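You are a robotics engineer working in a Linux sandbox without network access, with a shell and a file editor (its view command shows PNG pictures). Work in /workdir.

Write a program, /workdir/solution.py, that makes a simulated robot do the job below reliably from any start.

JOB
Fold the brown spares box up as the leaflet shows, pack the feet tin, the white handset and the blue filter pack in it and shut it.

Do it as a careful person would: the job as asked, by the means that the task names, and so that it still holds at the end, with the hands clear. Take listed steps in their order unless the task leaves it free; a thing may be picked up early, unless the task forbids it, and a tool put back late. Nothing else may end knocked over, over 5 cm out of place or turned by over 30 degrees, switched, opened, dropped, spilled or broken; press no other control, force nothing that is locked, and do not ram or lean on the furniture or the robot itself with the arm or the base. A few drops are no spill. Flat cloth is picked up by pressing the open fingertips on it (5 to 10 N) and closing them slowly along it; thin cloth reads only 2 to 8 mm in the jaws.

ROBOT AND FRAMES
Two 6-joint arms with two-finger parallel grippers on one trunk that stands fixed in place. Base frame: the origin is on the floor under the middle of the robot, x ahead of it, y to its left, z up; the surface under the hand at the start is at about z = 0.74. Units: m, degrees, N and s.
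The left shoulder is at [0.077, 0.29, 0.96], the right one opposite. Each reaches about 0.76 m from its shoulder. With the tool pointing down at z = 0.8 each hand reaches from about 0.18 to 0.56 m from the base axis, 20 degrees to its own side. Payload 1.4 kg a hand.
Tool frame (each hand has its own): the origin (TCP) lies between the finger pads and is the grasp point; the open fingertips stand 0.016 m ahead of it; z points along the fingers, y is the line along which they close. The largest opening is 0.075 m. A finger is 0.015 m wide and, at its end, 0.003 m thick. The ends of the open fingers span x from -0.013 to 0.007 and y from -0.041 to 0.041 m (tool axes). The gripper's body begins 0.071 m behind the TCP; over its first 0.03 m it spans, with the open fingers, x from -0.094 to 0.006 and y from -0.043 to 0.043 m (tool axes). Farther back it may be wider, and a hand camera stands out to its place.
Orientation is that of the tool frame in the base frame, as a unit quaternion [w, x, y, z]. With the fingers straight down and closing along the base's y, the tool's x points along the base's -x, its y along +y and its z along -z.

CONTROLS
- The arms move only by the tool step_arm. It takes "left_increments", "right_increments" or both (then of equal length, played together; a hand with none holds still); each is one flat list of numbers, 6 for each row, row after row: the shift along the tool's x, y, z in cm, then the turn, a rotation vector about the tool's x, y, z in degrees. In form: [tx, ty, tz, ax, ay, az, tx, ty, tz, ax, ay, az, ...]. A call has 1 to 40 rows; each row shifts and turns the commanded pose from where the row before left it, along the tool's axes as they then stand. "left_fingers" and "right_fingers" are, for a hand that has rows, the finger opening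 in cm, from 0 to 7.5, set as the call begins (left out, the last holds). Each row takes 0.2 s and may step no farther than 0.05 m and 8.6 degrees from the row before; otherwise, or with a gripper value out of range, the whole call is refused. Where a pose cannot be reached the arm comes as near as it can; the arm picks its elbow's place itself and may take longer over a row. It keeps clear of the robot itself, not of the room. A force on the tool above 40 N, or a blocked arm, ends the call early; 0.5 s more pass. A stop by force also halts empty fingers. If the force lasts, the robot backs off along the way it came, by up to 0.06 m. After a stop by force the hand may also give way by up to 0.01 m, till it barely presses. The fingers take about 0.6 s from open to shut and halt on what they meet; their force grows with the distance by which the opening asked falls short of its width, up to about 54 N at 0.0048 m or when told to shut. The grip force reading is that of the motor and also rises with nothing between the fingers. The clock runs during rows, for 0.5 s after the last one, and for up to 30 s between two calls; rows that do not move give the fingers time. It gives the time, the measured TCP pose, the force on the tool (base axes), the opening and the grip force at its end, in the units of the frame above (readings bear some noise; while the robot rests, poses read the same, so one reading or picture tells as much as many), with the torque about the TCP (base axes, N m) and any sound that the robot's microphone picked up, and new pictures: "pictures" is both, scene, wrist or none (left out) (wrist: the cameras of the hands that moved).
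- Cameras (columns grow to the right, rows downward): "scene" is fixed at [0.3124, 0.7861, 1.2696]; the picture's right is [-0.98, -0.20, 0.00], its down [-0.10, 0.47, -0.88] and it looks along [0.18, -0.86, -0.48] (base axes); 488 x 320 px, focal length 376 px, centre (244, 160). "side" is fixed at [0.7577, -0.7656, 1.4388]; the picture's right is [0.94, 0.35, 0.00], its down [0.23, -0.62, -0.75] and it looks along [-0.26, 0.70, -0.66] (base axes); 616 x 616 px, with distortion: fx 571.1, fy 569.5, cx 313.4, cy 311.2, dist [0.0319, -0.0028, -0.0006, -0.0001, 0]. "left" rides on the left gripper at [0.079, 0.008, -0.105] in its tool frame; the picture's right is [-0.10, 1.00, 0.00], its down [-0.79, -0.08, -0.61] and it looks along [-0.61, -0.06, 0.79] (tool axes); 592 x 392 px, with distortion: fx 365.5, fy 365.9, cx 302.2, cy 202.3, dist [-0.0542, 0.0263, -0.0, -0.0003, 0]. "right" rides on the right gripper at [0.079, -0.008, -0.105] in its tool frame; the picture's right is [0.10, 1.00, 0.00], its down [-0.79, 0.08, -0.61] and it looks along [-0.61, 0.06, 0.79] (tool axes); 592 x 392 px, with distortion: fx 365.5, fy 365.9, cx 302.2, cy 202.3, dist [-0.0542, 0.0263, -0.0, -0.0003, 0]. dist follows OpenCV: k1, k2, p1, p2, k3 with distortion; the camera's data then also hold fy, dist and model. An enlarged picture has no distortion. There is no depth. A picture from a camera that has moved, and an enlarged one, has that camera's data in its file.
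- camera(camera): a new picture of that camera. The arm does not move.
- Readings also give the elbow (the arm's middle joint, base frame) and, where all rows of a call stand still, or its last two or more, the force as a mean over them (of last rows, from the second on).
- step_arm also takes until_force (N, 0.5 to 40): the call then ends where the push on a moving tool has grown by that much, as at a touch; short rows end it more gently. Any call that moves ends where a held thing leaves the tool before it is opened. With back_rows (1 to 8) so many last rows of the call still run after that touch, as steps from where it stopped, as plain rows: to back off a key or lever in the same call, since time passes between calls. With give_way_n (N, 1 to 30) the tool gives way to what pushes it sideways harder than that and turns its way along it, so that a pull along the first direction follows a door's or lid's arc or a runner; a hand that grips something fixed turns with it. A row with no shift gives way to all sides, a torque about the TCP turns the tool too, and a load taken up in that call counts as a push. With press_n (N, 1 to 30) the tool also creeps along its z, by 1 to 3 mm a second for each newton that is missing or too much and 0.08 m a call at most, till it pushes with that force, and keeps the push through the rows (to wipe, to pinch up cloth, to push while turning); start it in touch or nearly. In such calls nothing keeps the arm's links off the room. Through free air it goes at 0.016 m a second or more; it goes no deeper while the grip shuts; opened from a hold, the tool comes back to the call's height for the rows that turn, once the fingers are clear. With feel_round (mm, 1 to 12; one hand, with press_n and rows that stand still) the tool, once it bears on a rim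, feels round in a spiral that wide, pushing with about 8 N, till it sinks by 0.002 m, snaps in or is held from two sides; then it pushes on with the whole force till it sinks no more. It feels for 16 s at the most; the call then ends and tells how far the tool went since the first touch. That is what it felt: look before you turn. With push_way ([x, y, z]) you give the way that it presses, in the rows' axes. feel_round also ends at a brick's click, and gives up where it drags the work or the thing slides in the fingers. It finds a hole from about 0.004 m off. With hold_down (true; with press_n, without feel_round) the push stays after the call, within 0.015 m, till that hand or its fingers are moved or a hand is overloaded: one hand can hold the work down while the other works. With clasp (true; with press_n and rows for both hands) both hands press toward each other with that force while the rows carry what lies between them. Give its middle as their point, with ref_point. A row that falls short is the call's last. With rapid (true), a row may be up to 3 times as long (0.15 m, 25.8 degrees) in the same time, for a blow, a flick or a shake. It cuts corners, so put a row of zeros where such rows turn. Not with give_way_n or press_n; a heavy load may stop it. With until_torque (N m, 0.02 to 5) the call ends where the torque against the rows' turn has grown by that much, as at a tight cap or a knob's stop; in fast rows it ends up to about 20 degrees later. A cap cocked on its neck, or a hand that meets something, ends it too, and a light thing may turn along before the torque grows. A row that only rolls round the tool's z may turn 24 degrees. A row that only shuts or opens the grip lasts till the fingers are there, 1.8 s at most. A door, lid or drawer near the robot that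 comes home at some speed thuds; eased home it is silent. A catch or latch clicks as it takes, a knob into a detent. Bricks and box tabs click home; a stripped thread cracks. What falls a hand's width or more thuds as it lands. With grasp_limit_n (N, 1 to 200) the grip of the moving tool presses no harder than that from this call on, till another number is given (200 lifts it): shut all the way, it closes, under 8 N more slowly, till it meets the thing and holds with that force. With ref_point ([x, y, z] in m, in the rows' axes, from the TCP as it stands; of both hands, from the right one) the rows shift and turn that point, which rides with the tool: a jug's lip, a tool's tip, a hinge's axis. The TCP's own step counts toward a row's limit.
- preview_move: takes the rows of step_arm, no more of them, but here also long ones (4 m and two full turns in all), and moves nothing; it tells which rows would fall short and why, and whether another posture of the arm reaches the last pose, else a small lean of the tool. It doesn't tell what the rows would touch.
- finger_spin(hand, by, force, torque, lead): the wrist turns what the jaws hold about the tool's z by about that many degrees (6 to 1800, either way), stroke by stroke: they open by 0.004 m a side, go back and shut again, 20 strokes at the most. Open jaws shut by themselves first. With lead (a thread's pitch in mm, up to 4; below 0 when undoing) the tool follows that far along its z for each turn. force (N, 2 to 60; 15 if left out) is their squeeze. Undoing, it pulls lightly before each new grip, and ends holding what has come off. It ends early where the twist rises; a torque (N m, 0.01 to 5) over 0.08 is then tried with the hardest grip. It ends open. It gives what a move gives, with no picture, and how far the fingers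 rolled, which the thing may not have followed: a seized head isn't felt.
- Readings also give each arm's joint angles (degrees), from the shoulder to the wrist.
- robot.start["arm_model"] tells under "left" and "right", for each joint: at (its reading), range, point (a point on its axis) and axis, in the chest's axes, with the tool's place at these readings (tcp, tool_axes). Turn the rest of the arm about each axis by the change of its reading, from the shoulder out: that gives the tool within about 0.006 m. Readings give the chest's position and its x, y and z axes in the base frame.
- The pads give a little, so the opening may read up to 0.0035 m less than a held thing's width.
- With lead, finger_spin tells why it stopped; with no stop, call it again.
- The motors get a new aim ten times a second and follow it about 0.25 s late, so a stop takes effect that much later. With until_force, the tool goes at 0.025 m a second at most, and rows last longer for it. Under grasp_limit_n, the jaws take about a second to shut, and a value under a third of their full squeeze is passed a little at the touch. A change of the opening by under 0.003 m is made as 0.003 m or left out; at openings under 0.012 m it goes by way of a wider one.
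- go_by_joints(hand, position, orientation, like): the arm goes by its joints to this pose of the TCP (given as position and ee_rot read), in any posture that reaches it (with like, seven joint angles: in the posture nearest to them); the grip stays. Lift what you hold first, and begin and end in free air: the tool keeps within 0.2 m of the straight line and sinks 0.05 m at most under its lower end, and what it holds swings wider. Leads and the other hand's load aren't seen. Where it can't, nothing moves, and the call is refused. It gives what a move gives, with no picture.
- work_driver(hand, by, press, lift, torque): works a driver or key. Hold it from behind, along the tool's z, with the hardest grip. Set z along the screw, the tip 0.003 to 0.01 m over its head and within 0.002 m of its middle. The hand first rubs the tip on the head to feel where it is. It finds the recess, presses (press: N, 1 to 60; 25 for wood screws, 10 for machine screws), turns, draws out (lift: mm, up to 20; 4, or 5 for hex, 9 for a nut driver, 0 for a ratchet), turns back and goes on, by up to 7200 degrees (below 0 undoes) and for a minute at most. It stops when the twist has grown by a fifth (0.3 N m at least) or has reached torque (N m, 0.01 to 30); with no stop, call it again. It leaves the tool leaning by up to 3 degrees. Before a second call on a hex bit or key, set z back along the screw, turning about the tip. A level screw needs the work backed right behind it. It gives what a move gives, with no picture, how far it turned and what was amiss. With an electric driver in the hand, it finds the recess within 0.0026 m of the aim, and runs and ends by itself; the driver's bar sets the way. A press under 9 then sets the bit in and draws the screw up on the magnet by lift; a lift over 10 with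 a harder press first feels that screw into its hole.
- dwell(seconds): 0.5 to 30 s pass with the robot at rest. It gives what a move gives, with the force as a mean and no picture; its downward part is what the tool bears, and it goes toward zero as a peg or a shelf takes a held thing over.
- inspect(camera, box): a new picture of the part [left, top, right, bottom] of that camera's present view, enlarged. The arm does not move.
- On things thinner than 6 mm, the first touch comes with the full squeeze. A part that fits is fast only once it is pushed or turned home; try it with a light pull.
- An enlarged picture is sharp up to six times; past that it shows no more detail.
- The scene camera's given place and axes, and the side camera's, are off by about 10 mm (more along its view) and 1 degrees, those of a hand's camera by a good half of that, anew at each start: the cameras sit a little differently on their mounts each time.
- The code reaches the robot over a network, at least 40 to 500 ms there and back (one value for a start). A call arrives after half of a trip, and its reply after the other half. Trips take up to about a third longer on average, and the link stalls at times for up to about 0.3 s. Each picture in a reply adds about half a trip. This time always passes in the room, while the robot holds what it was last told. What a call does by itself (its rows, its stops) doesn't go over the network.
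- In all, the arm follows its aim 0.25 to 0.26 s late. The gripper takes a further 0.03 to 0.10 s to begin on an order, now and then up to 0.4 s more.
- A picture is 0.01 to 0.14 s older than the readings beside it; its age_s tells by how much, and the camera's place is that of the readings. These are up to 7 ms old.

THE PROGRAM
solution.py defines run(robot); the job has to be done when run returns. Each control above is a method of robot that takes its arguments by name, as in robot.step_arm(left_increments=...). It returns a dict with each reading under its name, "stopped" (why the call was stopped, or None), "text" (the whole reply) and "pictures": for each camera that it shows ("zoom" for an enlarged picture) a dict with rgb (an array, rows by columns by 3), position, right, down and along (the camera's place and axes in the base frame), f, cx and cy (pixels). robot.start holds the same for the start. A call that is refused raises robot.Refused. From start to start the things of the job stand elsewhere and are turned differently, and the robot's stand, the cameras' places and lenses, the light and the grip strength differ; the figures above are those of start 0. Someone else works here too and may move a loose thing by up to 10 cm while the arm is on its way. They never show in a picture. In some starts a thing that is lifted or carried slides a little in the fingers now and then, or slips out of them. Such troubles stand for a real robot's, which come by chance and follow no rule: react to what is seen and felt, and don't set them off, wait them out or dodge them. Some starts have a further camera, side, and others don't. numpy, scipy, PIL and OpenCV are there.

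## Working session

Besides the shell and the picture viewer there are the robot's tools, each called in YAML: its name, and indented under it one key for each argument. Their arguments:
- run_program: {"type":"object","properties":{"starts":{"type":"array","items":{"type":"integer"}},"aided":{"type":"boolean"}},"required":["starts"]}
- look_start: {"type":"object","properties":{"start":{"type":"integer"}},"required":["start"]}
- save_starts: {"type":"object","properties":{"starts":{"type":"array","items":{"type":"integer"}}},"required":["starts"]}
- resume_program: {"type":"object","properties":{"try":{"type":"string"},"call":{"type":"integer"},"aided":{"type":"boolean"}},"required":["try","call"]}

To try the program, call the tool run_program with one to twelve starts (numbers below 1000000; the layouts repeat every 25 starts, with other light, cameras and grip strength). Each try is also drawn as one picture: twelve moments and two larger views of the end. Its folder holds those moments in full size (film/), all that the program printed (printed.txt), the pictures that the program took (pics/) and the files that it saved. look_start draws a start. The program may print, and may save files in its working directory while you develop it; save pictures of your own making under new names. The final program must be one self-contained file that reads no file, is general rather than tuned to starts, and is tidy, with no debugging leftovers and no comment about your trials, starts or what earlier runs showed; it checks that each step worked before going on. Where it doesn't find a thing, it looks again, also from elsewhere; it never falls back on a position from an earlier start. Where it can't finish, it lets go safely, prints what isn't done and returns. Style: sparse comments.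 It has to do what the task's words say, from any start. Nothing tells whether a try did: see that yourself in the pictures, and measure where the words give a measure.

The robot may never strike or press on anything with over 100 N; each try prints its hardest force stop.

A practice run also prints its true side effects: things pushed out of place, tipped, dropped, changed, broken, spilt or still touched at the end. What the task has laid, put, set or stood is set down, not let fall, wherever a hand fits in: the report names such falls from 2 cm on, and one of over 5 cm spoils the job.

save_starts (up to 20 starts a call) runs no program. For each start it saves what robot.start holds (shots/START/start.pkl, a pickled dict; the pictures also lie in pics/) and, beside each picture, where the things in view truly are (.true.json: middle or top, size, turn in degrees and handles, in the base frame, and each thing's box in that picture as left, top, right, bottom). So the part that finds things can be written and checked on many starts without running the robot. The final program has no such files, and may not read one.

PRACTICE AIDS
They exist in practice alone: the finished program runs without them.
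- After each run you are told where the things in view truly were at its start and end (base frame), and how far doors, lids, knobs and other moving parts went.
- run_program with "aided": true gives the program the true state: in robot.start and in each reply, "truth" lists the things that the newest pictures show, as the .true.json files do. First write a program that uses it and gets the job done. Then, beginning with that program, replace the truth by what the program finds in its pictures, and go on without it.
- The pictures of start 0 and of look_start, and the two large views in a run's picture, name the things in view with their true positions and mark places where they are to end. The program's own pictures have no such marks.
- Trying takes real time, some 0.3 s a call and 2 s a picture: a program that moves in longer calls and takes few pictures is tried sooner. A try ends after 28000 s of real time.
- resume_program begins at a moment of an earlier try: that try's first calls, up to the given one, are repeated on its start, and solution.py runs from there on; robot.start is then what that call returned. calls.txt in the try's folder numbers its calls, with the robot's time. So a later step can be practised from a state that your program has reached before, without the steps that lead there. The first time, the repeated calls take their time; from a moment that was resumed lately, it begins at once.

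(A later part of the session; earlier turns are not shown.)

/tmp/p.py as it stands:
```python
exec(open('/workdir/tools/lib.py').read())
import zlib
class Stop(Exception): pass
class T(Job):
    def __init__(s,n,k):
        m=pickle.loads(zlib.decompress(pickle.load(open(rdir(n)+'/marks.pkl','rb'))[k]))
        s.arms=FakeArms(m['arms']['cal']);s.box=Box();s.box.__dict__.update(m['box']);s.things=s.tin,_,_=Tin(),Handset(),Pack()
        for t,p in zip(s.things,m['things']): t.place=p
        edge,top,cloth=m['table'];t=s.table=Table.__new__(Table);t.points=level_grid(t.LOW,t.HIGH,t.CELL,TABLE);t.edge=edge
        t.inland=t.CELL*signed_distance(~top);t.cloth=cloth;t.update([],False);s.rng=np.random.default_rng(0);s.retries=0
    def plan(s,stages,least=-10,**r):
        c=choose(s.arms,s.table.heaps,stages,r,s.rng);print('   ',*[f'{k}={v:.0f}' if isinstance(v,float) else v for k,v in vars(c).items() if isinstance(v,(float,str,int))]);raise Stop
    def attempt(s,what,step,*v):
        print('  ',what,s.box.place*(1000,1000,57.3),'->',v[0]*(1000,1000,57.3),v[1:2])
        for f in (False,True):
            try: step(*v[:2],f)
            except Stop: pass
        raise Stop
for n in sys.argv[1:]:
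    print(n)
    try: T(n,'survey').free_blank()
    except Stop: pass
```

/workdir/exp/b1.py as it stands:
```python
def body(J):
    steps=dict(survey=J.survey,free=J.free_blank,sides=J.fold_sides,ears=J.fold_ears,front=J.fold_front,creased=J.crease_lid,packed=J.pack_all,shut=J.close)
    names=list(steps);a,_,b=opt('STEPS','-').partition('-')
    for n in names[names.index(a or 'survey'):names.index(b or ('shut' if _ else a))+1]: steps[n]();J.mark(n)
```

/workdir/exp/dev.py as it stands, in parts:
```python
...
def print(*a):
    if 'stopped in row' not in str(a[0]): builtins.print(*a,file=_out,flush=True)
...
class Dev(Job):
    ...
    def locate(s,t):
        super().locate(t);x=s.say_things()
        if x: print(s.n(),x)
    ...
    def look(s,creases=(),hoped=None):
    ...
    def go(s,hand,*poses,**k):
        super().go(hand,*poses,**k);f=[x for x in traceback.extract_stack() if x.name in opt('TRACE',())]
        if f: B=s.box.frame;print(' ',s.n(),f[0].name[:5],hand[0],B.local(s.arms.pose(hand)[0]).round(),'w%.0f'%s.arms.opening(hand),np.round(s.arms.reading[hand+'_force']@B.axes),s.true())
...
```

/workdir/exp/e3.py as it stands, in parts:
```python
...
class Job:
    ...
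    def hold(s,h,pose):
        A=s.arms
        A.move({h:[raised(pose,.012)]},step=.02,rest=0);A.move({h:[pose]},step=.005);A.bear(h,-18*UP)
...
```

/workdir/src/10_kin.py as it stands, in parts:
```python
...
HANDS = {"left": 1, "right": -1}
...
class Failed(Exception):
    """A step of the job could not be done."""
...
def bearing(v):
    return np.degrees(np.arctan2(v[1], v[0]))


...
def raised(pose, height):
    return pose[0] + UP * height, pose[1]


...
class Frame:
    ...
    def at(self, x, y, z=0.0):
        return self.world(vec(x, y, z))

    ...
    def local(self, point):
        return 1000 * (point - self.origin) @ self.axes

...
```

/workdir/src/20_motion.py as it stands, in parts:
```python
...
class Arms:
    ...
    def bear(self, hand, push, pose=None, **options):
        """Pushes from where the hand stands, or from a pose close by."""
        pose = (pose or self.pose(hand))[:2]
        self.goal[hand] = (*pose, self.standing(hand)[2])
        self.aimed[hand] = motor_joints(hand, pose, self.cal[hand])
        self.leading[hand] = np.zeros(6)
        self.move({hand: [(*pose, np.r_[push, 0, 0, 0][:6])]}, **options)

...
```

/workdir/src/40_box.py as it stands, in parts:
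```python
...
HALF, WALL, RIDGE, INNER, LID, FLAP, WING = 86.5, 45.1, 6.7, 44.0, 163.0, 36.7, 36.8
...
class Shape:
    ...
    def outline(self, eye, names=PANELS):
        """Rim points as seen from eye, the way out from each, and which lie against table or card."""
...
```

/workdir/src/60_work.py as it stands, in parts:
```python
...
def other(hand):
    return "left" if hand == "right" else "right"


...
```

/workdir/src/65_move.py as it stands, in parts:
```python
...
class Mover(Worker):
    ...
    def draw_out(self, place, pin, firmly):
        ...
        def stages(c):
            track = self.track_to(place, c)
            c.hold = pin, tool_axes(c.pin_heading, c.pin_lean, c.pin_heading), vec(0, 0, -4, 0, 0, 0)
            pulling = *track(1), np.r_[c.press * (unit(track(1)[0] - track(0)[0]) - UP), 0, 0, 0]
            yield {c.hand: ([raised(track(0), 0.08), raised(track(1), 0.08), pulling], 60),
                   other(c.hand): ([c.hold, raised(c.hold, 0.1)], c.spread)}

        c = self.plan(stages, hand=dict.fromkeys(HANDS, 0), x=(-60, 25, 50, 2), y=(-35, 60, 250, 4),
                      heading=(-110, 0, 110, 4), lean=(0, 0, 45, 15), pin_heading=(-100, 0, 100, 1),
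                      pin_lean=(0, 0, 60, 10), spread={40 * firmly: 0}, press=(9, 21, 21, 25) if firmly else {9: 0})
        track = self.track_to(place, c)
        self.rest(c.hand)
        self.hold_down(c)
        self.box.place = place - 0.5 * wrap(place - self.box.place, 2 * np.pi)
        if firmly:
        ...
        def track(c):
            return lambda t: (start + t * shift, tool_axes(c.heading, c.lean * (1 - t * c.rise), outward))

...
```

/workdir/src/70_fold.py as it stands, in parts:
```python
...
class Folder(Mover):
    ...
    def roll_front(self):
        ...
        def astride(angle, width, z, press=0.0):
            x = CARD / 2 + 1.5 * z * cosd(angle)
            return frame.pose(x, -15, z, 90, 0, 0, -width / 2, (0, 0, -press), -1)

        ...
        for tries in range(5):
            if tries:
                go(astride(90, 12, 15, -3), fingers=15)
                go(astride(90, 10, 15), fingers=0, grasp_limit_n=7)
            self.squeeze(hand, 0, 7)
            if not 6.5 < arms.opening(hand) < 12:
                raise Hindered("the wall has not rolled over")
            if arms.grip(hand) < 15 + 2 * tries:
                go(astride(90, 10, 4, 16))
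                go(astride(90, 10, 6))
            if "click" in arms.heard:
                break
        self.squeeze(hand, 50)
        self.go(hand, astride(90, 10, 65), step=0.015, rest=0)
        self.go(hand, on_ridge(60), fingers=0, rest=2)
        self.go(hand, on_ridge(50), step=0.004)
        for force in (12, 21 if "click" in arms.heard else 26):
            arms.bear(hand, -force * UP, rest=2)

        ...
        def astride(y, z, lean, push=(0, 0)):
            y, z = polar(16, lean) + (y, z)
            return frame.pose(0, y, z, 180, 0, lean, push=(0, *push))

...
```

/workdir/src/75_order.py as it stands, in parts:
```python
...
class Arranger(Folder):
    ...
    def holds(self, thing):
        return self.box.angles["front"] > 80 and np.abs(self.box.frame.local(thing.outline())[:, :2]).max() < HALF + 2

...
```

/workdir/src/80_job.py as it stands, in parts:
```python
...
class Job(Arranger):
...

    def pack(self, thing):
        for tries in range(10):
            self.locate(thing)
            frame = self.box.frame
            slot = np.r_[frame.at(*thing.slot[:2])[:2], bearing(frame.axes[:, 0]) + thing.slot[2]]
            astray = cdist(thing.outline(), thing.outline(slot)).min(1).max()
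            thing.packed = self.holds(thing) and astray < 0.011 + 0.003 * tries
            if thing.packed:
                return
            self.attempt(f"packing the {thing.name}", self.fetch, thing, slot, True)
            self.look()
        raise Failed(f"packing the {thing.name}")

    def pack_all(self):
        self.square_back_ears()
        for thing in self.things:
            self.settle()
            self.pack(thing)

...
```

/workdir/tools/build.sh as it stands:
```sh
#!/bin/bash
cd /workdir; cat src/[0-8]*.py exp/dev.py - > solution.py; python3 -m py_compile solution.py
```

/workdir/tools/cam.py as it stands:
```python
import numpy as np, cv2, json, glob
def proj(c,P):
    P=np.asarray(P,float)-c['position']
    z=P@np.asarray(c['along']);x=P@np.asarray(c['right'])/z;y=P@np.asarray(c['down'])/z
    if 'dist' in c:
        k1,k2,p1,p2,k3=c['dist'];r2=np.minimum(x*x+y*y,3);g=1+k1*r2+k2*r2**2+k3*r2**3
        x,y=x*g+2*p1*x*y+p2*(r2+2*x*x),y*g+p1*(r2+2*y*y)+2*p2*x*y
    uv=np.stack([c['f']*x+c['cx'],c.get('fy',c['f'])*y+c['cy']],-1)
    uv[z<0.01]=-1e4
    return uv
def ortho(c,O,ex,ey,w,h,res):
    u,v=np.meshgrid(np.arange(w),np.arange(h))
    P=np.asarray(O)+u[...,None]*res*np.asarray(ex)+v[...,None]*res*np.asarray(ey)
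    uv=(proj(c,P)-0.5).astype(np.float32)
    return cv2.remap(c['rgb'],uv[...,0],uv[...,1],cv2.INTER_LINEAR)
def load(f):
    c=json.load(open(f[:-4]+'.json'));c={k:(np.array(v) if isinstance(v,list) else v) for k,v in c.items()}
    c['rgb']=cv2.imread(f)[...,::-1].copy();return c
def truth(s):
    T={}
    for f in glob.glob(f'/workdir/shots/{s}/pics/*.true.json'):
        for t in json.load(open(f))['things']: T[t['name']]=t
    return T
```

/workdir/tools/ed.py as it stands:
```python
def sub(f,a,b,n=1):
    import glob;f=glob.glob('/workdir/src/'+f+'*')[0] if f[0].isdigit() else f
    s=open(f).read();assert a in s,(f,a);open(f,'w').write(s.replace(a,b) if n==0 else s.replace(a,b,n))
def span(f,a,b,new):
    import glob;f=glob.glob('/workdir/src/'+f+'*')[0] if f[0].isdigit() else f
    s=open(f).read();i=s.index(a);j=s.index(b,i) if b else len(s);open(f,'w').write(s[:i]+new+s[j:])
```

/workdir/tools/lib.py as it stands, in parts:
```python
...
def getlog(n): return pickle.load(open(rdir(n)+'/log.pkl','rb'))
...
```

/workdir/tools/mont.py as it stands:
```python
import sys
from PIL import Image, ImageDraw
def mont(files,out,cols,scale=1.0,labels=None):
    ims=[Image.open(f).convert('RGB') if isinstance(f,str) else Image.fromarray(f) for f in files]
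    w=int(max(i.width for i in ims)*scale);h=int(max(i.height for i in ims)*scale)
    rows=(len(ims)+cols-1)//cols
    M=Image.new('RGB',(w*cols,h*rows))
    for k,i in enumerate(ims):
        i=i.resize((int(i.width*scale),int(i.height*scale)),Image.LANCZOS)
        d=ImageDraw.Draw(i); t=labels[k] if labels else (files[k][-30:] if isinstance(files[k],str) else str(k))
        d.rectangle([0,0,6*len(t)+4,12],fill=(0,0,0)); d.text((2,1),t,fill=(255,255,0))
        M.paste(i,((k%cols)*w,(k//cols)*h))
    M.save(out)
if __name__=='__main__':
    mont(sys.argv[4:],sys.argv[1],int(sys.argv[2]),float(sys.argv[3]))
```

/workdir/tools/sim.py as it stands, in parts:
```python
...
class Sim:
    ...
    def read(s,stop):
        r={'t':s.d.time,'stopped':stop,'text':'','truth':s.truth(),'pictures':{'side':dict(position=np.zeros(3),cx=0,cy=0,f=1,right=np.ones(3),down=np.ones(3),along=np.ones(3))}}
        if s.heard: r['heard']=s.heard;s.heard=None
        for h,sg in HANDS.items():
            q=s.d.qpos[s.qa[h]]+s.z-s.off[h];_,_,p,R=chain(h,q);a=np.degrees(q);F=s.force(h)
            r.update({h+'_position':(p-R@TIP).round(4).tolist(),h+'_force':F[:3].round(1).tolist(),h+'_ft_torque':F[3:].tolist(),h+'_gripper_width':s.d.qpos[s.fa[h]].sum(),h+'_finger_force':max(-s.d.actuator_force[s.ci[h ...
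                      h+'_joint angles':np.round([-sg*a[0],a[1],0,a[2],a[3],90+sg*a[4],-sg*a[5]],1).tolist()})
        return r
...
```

```bash
cd /workdir; cat tools/ed.py; python3 - <<'E'
exec(open('tools/ed.py').read())
sub('65','''                   other(c.hand): ([c.hold, raised(c.hold, 0.1)], c.spread)}

        c = self.plan(stages, hand=dict.fromkeys(HANDS, 0), x=(-60, 25, 50, 2), y=(-35, 60, 250, 4),
''','''                   other(c.hand): ([c.hold, raised(c.hold, 0.1)], c.spread)}
            tips = frame.local(track(0)[0] + np.outer((-0.03, 0.03), track(0)[1][:, 1]))
            yield 2 * np.abs(tips[:, 1] + HALF - 4.5).min() - 10

        # The pull is to be in line with the cloth, or the blank only turns; the fingertips shun the slots.
        frame = self.box.frame
        in_line = np.clip(frame.local(pin)[1], -140, 250)
        c = self.plan(stages, hand=dict.fromkeys(HANDS, 0), x=(-60, 25, 55, 2), y=(-140, in_line, 250, 70),
''')
E
OMP_NUM_THREADS=1 python3 /tmp/p.py 058.0 058.2 060.35 059.15 059.19 059.20
```

```text
def sub(f,a,b,n=1):
    import glob;f=glob.glob('/workdir/src/'+f+'*')[0] if f[0].isdigit() else f
    s=open(f).read();assert a in s,(f,a);open(f,'w').write(s.replace(a,b) if n==0 else s.replace(a,b,n))
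def span(f,a,b,new):
    import glob;f=glob.glob('/workdir/src/'+f+'*')[0] if f[0].isdigit() else f
    s=open(f).read();i=s.index(a);j=s.index(b,i) if b else len(s);open(f,'w').write(s[:i]+new+s[j:])
058.0
   drawing the box out [461.62 -46.47 -67.69] -> [411.62 -16.47 -73.42] (array([ 0.66, -0.16,  0.74]),)
    left x=17 y=50 heading=-23 lean=23 pin_heading=45 pin_lean=41 0 9 room=25
    left x=4 y=52 heading=-45 lean=24 pin_heading=32 pin_lean=38 40 press=20 room=25
058.2
   drawing the box out [484.11 -99.75 -63.14] -> [434.11 -69.75 -68.87] (array([ 0.66, -0.18,  0.74]),)
    left x=-6 y=20 heading=-49 lean=32 pin_heading=43 pin_lean=39 0 9 room=25
    left x=21 y=29 heading=-39 lean=35 pin_heading=39 pin_lean=38 40 press=20 room=26
060.35
   drawing the box out [327.72 -69.02  96.83] -> [287.72 -79.02  91.1 ] (array([ 0.48, -0.07,  0.74]),)
    left x=-25 y=92 heading=63 lean=0 pin_heading=55 pin_lean=28 0 9 room=25
    right x=-21 y=-21 heading=77 lean=11 pin_heading=-100 pin_lean=32 40 press=21 room=-6
059.15
   drawing the box out [433.65  -9.48 -92.72] -> [393.65  20.52 -89.86] (array([ 0.58, -0.07,  0.74]),)
    left x=28 y=16 heading=-32 lean=16 pin_heading=61 pin_lean=35 0 9 room=25
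    left x=-20 y=7 heading=-61 lean=24 pin_heading=59 pin_lean=32 40 press=20 room=25
059.19
   drawing the box out [441.23 117.8  -69.34] -> [401.23 107.8  -75.07] (array([ 0.64, -0.02,  0.74]),)
    right x=42 y=215 heading=-26 lean=1 pin_heading=-32 pin_lean=45 0 9 room=17
    left x=14 y=68 heading=-26 lean=11 pin_heading=52 pin_lean=45 40 press=20 room=25
059.20
   drawing the box out [313.69 -91.32 105.66] -> [ 283.69 -101.32   99.93] (array([ 0.49, -0.16,  0.74]),)
    left x=-36 y=-5 heading=56 lean=0 pin_heading=-77 pin_lean=4 0 9 room=18
    right x=30 y=-123 heading=-9 lean=1 pin_heading=-43 pin_lean=33 40 press=21 room=-6
```

```bash
cd /workdir; grep -n -A42 "def lift_hem" runs/058_start2/solution.py | cut -c1-170; grep -n -A24 "def free_blank" runs/058_start2/solution.py | cut -c1-170;  cat tools/calls.py; python3 tools/calls.py 059.19 82 104 | cut -c1-230
```

```text
1289:    def lift_hem(self, spot, shift):
1290-        """Pinches cloth that lies on the blank and lays it back, while the other hand holds the blank."""
1291-        def pose(c, t, height, press=0.0):
1292-            return (spot + t * shift + (height + CARD) / 1000 * UP, tool_axes(c.heading, c.lean, c.heading),
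1293-                    vec(0, 0, -press, 0, 0, 0))
1294-
1295-        def work(c):
1296-            return [pose(c, 0, 90), pose(c, 0, 0), pose(c, 1, 22), pose(c, 0.6, 100)], 45
1297-
1298-        away = bearing(shift)
1299-        c = self.plan_held(work, hand=dict.fromkeys(HANDS, 0), hold_y=(-45, 0, 260, 1),
1300-                           heading=(away - 40, away, away + 40, 6), lean=(0, 28, 48, 6))
1301-        self.rest(c.hand)
1302-        self.begin_held(c, pose(c, 0, 90), 45)
1303-        self.go(c.hand, pose(c, 0, 15), step=0.02, rest=0)
1304-        self.go(c.hand, pose(c, 0, 0), pose(c, 0, 0, 5), step=0.005)
1305-        self.go(c.hand, pose(c, 0, 0, 5), fingers=0, grasp_limit_n=30, rest=6)
1306-        self.go(c.hand, pose(c, 0, 2), pose(c, 0.3, 14), pose(c, 1, 22), step=0.008, rest=3)
1307-        self.squeeze(c.hand, 45)
1308-        self.go(c.hand, pose(c, 1, 45), pose(c, 0.6, 100), step=0.015, rest=0)
1309-
1310-    def draw_in(self, thing, spot):
1311-        """Hooks the fingertips over the far edge of a thing and draws it toward a spot."""
1312-        hand, frame, shift = nearer_hand(thing.place), thing.frame(), np.r_[spot[:2] - thing.place[:2], 0]
1313-        away = -unit(shift) @ frame.axes[:, :2]
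1314-        edge = np.min(thing.size[:2] / 2 / (1 if thing.round else np.abs(away) + 1e-6))
1315-        start = frame.at(*(edge + 13) * away, thing.size[2] - 4)
1316-        outward = bearing(start - arm_base(hand))
1317-
1318-        def track(c):
1319-            return lambda t: (start + t * shift, tool_axes(c.heading, c.lean * (1 - t * c.rise), outward))
1320-
1321-        c = self.plan(lambda c: [{hand: ([raised(track(c)(t), z) for t in (0, 0.5, 1) for z in (0, 0.09)], 0)}],
1322-                      heading=(outward - 112, outward, outward + 112, 6), lean=(0, 0, 64, 25), rise=(0, 0.5, 0.7, 4))
1323-        self.rest(other(hand))
1324-        self.stroke({hand: track(c)}, 3)
1325-        thing.place[:2] += 0.7 * shift[:2]
1326-
1327-    def carry(self, thing, place, into_box=False):
1328-        """Picks a thing up and sets it down at a place."""
1329-        arms, width = self.arms, thing.size[1]
1330-        around = np.concatenate([self.box.rim(), self.table.heaps]
1331-                                + [t.outline() for t in self.things if t is not thing and t.place is not None])
1760:    def free_blank(self):
1761-        """Takes cloth off the blank and draws the blank clear of it, watching that none comes along."""
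1762-        box, table = self.box, self.table
1763-        for _ in range(8):
1764-            shape = Shape(box.angles)
1765-            off_blank = table.off(*[box.frame.world(shape.rim([name])[0]) for name in PANELS])
1766-            cloth, lying_on = table.points[table.off_cloth < -0.008], table.points[table.cloth & (off_blank < 0)]
1767-            if table.at(off_blank, cloth).min(initial=1) > 0.02:
1768-                return
1769-            touching = table.points[table.cloth & (off_blank < 0.02)]
1770-            spot = cloth[np.argmin(table.at(off_blank, cloth) + 0.15 * cdist(cloth, touching).mean(1))]
1771-            if len(lying_on) > 5:
1772-                bulk = cloth[np.linalg.norm(cloth - spot, axis=1) < 0.12].mean(0)
1773-                self.attempt("lifting cloth off the box", self.lift_hem, spot,
1774-                             (0.045 - table.at(off_blank, spot)) * unit(bulk - spot))
1775-            else:
1776-                places = box.place + np.mgrid[-0.04:0.041:0.01, -0.03:0.031:0.01, -0.1:0.11:0.05].reshape(3, -1).T
1777-                self.attempt("sliding the box", self.slide, places[np.argmin(self.drawbacks(places, (), 0.03))])
1778-            table.update(self.look() + self.views_of(nearer_hand(spot), spot, 0.35), off_blank < 0.03)
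1779-        if len(lying_on) > 5:
1780-            raise Failed("getting the cloth off the box")
1781-
1782-    def settle(self, creases=()):
1783-        """Slides the box to a better place if need be, and takes the things out of its way."""
1784-        box, table = self.box, self.table
exec(open('/workdir/tools/lib.py').read())
# calls.py run a b [panel names]: tips in the box frame as then believed
R=Run(sys.argv[1]);a,b=map(int,sys.argv[2:4]);l=([l for l in R.looks if l['n']>a]+[{**R.looks[-1],'before':R.looks[-1]['after']}])[0];B=box_frame(*l['before'][0],l['mirror']);n0=R.shots[0]['n']-R.shots[0]['i'];A=R.arms;A.cal=l['cal'];T={}
for i,(n,k,r) in enumerate(R.log):
    T.update({t['name'][17:]:t for t in r.get('truth',[]) if t['name'].startswith('brown')})
    if n!='step_arm' or not a<=i+n0<=b: continue
    A.reading=r;o=[]
    for h in HANDS:
        if h+'_increments' in k:
            A.way[h]=np.zeros(6);p,M=A.pose(h);z=M[:,2]@B.axes
            o.append('%s %s ln%.0f,%.0f w%.1f%s g%.0f F%s'%(h[0],','.join('%.1f'%v for v in B.local(p)),*np.degrees(np.arctan2(z[:2],-z[2])),A.opening(h),'(%.0f)'%(10*k[h+'_fingers']) if h+'_fingers' in k else '',r[h+'_finger_force'],','.join('%.0f'%v for v in r[h+'_force']@B.axes)))
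    print(i+n0,*o,*['%.0f'%T[x]['now'] for x in sys.argv[4:]],r.get('heard') or '')
82 r -25.8,209.3,163.0 ln-14,-0 w75.0(75) g0 F5,0,-1 
84 r -167.3,199.7,104.7 ln-40,-1 w40.0(40) g0 F2,1,-0 
86 r -171.6,199.3,19.4 ln-41,-1 w40.0 g0 F-1,1,2 
88 r -176.7,198.8,13.9 ln-42,-1 w40.0 g0 F2,-0,3 
90 r -175.6,201.8,12.7 ln-42,-1 w40.0 g0 F-2,-1,2 
92 r -172.8,202.2,8.3 ln-41,-1 w4.7(0) g17 F-2,-0,3 
94 r -171.0,199.8,-1.2 ln-41,-1 w4.7 g18 F2,-0,16 
96 l 9.3,10.1,91.8 ln-1,0 w60.1(60) g0 F2,-3,0 
98 l 9.0,10.2,14.1 ln-1,-0 w60.1 g0 F0,0,1 
100 l 8.6,11.9,-1.7 ln-1,0 w59.8 g0 F-0,-1,26 
102 l 84.0,-4.5,-0.2 ln6,-2 w60.1 g0 F-11,6,25 
104 l 36.6,7.1,100.6 ln-1,1 w60.1 g0 F-1,0,-1 
```

```bash
cd /workdir; python3 - <<'E'
exec(open('tools/ed.py').read())
sub('65','y=(-140, in_line, 250, 70)','y=(-140, in_line, 250, 35)')
E
for s in 26 29 31 33 34 39 42 43 46 49; do echo "-- $s"; grep -B4 "roll_front >" runs/061_start$s/out.txt | grep -E "roll_front|STOP|heard" | cut -c1-170; tail -1 runs/061_start$s/out.txt | grep -oE "(front|ridge|inner|back|lid|flap)=[0-9]+" | tr '\n' ' '; echo; done
```

```text
-- 26
   heard click, click
   STOP [('roll_front', 1712)] +457  the force on the tool passed its limit at 40 N (the
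435 roll_front > at=414,115,-88.8 front=90 ridge=96 inner=93 !ridge=81 !inner=98  
front=89 ridge=82 inner=98 back=87 lid=93 flap=86 
-- 29
   heard click, click
413 roll_front > at=384,128,-87.8 front=90 ridge=55 inner=109 !ridge=89 !inner=90 !sF=89 !eFb=83  agree 0.84/4
front=89 ridge=89 inner=90 back=87 lid=93 flap=87 
-- 31
   STOP [('roll_front', 1693)] +430  the held thing left the tool; the commanded pose is
   heard click, click
413 roll_front > at=393,97,-89.5 front=82 ridge=81 inner=108 !front=89 !ridge=88 !inner=91  
front=89 ridge=88 inner=91 back=87 lid=92 flap=87 
-- 33
   heard click, click
497 roll_front > at=395,96,-89.5 front=78 ridge=84 inner=105 !front=89 !inner=94  agree 0.83/4
front=89 ridge=86 inner=94 back=87 lid=92 flap=87 
-- 34
   heard click, click
   STOP [('roll_front', 1712)] +442  the force on the tool passed its limit at 40 N (the
420 roll_front > at=419,120,-89.3 front=81 ridge=77 inner=112 !front=89 !ridge=81 !inner=98  
front=89 ridge=81 inner=98 back=87 lid=92 flap=87 
-- 39
   heard click, click
335 roll_front > at=389,105,-89.5 front=82 ridge=97 inner=90 !front=89 !ridge=85 !sF=89 !eFb=74  agree 0.82/4
front=89 ridge=85 inner=94 back=87 lid=92 flap=87 
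-- 42
   heard click, click
490 roll_front > at=385,98,-88.8 front=90 ridge=63 inner=0 !ridge=89 !inner=90 !eFb=94  
front=89 ridge=89 inner=90 back=87 lid=92 flap=87 
-- 43
   heard click, click
425 roll_front > at=378,94,-92.3 front=90 ridge=89 inner=99 !inner=90 !sN=89  
front=89 ridge=89 inner=90 back=87 lid=93 flap=87 
-- 46
   heard click, click
503 roll_front > at=394,129,-89.5 front=91 ridge=62 inner=0 !ridge=90 !inner=90  agree 0.81/4
front=89 ridge=90 inner=90 back=87 lid=93 flap=87 
-- 49
   heard click, click
421 roll_front > at=393,110,-88.1 front=90 ridge=74 inner=115 !ridge=89 !inner=90 !sN=89 !eFf=90  
front=89 ridge=89 inner=90 back=87 lid=93 flap=87 
```

```bash
cd /workdir; for x in "26 447 463" "34 432 448" "46 516 530"; do set -- $x; echo "-- $1"; python3 tools/calls.py 061.$1 $2 $3 "front wall" "wall top" "inner wall" | cut -c1-200; done; python3 - <<'E'
exec(open('/workdir/tools/lib.py').read())
for n,i in (('061.26',457),('061.34',442)):
    L=getlog(n)
    for j in (i-1,i):
        nm,k,r=L[j];print(nm,{a:(np.round(np.reshape(b,(-1,6)).sum(0),1),len(b)//6) if 'incr' in a else b for a,b in k.items()},r['stopped'],r['left_force'],r['right_force'])
E
```

```text
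-- 26
447 l 14.9,-81.7,57.5 ln2,59 w49.3(47) g1 F2,-1,2 78 45 16 
448 l 11.1,-71.0,53.0 ln0,42 w40.9(41) g1 F-2,-5,2 91 45 16 
449 l 14.2,-73.6,51.9 ln1,41 w40.9(41) g0 F-4,-2,-1 89 48 17 
450 l 14.8,-76.2,50.9 ln1,42 w40.8(41) g0 F1,-1,1 87 50 18 
451 l 17.3,-70.8,21.3 ln1,1 w40.9 g0 F2,-0,2 90 95 34 
452 l 15.8,-75.6,15.5 ln1,0 w33.8(33) g1 F-1,1,4 88 97 44 
453 l 15.4,-80.0,12.9 ln0,-1 w23.6(25) g2 F-1,2,5 89 98 59 
454 l 15.4,-80.7,13.7 ln-0,-0 w22.1(16) g16 F-3,2,4 89 96 62 
455 l 15.4,-85.0,13.8 ln0,1 w8.5(0) g47 F1,1,5 90 70 110 
456 l 15.4,-85.3,13.7 ln0,1 w9.2(0) g9 F0,0,3 90 70 110 
457 l 16.3,-84.9,2.1 ln1,1 w9.5 g4 F1,1,2 90 82 99 click, click
458 l 16.7,-83.9,2.4 ln1,1 w9.5 g4 F1,-1,1 90 82 99 
459 l 16.2,-85.9,2.8 ln1,0 w39.4(40) g0 F-0,0,0 89 81 98 
460 l 14.6,-86.5,93.9 ln0,0 w39.4 g0 F0,-1,-0 89 81 98 
461 l 12.2,-155.9,99.3 ln0,0 w39.4 g0 F-4,1,-0 89 81 98 
462 r 47.5,38.2,3.0 ln-21,-16 w0.0 g42 F1,1,1 89 81 98 
463 r 52.3,44.3,96.2 ln-21,-16 w0.0 g42 F-0,1,-2 89 81 98 
-- 34
432 l 14.1,-80.8,53.2 ln1,58 w46.6(47) g1 F4,-2,0 79 53 10 
433 l 13.1,-70.4,47.9 ln-0,42 w41.1(41) g1 F-3,-4,1 91 56 10 
434 l 14.3,-72.8,47.9 ln-0,42 w41.1(41) g0 F-4,-1,0 89 57 10 
435 l 14.5,-76.6,46.9 ln-0,42 w41.1(41) g0 F3,1,1 85 61 11 
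436 l 16.9,-68.5,20.4 ln0,1 w41.1 g1 F2,0,4 91 98 28 
437 l 16.7,-74.1,9.6 ln-0,-0 w32.9(33) g1 F0,2,4 90 98 47 
438 l 16.5,-77.7,8.3 ln-0,-1 w25.5(25) g4 F-1,3,8 90 98 58 
439 l 16.2,-79.6,9.3 ln0,-0 w22.9(16) g16 F-3,2,3 89 95 64 
440 l 16.3,-84.9,9.1 ln0,-0 w8.5(0) g57 F-0,0,5 90 72 109 
441 l 16.1,-85.3,9.1 ln0,-0 w9.2(0) g10 F-1,1,4 90 72 108 
442 l 17.0,-84.5,1.4 ln0,-0 w9.2 g6 F1,1,1 90 81 99 click, click
443 l 16.8,-84.3,1.7 ln0,0 w9.2 g6 F0,1,2 90 81 99 
444 l 17.1,-86.7,2.0 ln0,-1 w39.2(39) g0 F-1,-0,0 89 81 98 
445 l 12.6,-87.5,94.5 ln-0,-0 w39.2 g0 F1,1,-1 89 81 98 
446 l 10.8,-158.6,98.0 ln-0,-1 w39.2 g0 F-4,-0,-1 89 81 98 
447 r -17.8,25.4,2.1 ln-5,-21 w0.0 g43 F3,3,-0 89 81 98 
448 r -16.3,34.4,93.8 ln-5,-21 w0.0 g44 F-0,0,-1 89 81 98 
-- 46
516 l 13.6,-71.1,50.2 ln-0,42 w40.8(41) g1 F-2,-4,1 90 50 15 
517 l 14.3,-74.1,50.1 ln-0,42 w40.8(41) g0 F-3,-1,-0 89 52 16 
518 l 16.2,-70.7,19.4 ln0,1 w40.8 g1 F2,1,3 90 97 34 
519 l 16.1,-74.5,12.5 ln1,1 w32.6(33) g2 F0,2,4 90 98 46 
520 l 16.3,-78.7,11.0 ln1,0 w24.5(25) g1 F0,2,5 90 98 58 
521 l 15.7,-79.8,11.9 ln1,1 w22.4(16) g16 F-3,3,3 89 96 63 
522 l 16.1,-85.4,12.0 ln1,1 w8.5(0) g60 F1,2,6 90 70 110 
523 l 16.0,-85.5,12.0 ln1,1 w9.2(0) g10 F-0,1,4 90 70 110 
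524 l 16.9,-85.7,0.2 ln1,0 w9.5 g6 F-2,1,19 90 81 99 click, click
525 l 16.9,-85.4,3.5 ln1,1 w9.5 g5 F-2,2,-1 90 81 99 
526 l 16.0,-87.9,4.7 ln1,-0 w49.3(50) g0 F-2,1,-1 89 81 98 
527 l 9.1,-86.2,62.3 ln-1,0 w49.3 g0 F0,0,-1 89 81 98 
528 l 1.7,-83.2,59.2 ln-0,0 w0.0(0) g46 F2,-0,0 89 81 98 
529 l 1.8,-82.9,51.7 ln-0,0 w0.0 g46 F-0,0,2 89 81 98 
530 l 3.7,-84.6,47.2 ln0,0 w0.0 g46 F-1,1,9 89 81 98 
step_arm {'left_increments': (array([ 0., -0., -0.,  0.,  0.,  0.]), 3), 'grasp_limit_n': 7, 'left_fingers': 0.0} None [-0.1, -0.4, 2.9] [-1.3, -0.9, 20.9]
step_arm {'left_increments': (array([ 2.2,  0.9,  4.1, -2.6,  4.1,  0.2]), 9)} stopped in row 9 (left hand): the force on the tool passed its limit at 40 N (the readings are from after the stop); the commanded pose is now the measured one [-0.7, -0.7, 2.2] [-2.4, -2.8, 6.4]
step_arm {'left_increments': (array([-0.,  0., -0.,  0.,  0.,  0.]), 3), 'grasp_limit_n': 7, 'left_fingers': 0.0} None [0.8, -1.2, 3.8] [-1.4, 0.6, 18.1]
step_arm {'left_increments': (array([ 2.4,  0.8,  4.2, -2.4,  4.5,  0.2]), 9)} stopped in row 8 (left hand): the force on the tool passed its limit at 40 N (the readings are from after the stop); the commanded pose is now the measured one [-0.5, -0.9, 1.4] [-0.6, -2.4, 4.0]
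```

```bash
cd /workdir; python3 - <<'E'
exec(open('tools/ed.py').read())
sub('70','''                go(astride(90, 10, 4, 16))
                go(astride(90, 10, 6))
''','''                try:
                    go(astride(90, 10, 4, 16))
                except Hindered:
                    arms.bear(self.back_hand, c.hold[2])
                go(astride(90, 10, 6))
''')
sub('80','''        for tries in range(10):
            self.locate(thing)
''','''        for tries in range(13):
            if tries:
                self.attempt(f"packing the {thing.name}", self.fetch, thing, slot(), True)
                self.look()
            self.locate(thing)
''')
span('80','''    def pack(self, thing):''','''    def pack_all''','''    def pack(self, thing):
        def slot():
            frame = self.box.frame
            return np.r_[frame.at(*thing.slot[:2])[:2], bearing(frame.axes[:, 0]) + thing.slot[2]]

        for tries in range(13):
            if tries:
                self.attempt(f"packing the {thing.name}", self.fetch, thing, slot(), True)
                self.look()
            self.locate(thing)
            astray = cdist(thing.outline(), thing.outline(slot())).min(1).max()
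            thing.packed = self.holds(thing) and astray < 0.011 + 0.003 * tries
            if thing.packed:
                return
        raise Failed(f"packing the {thing.name}")

''')
E
(echo "LIMIT=62"; cat exp/b1.py) | tools/build.sh
```

```text
(no output)
```

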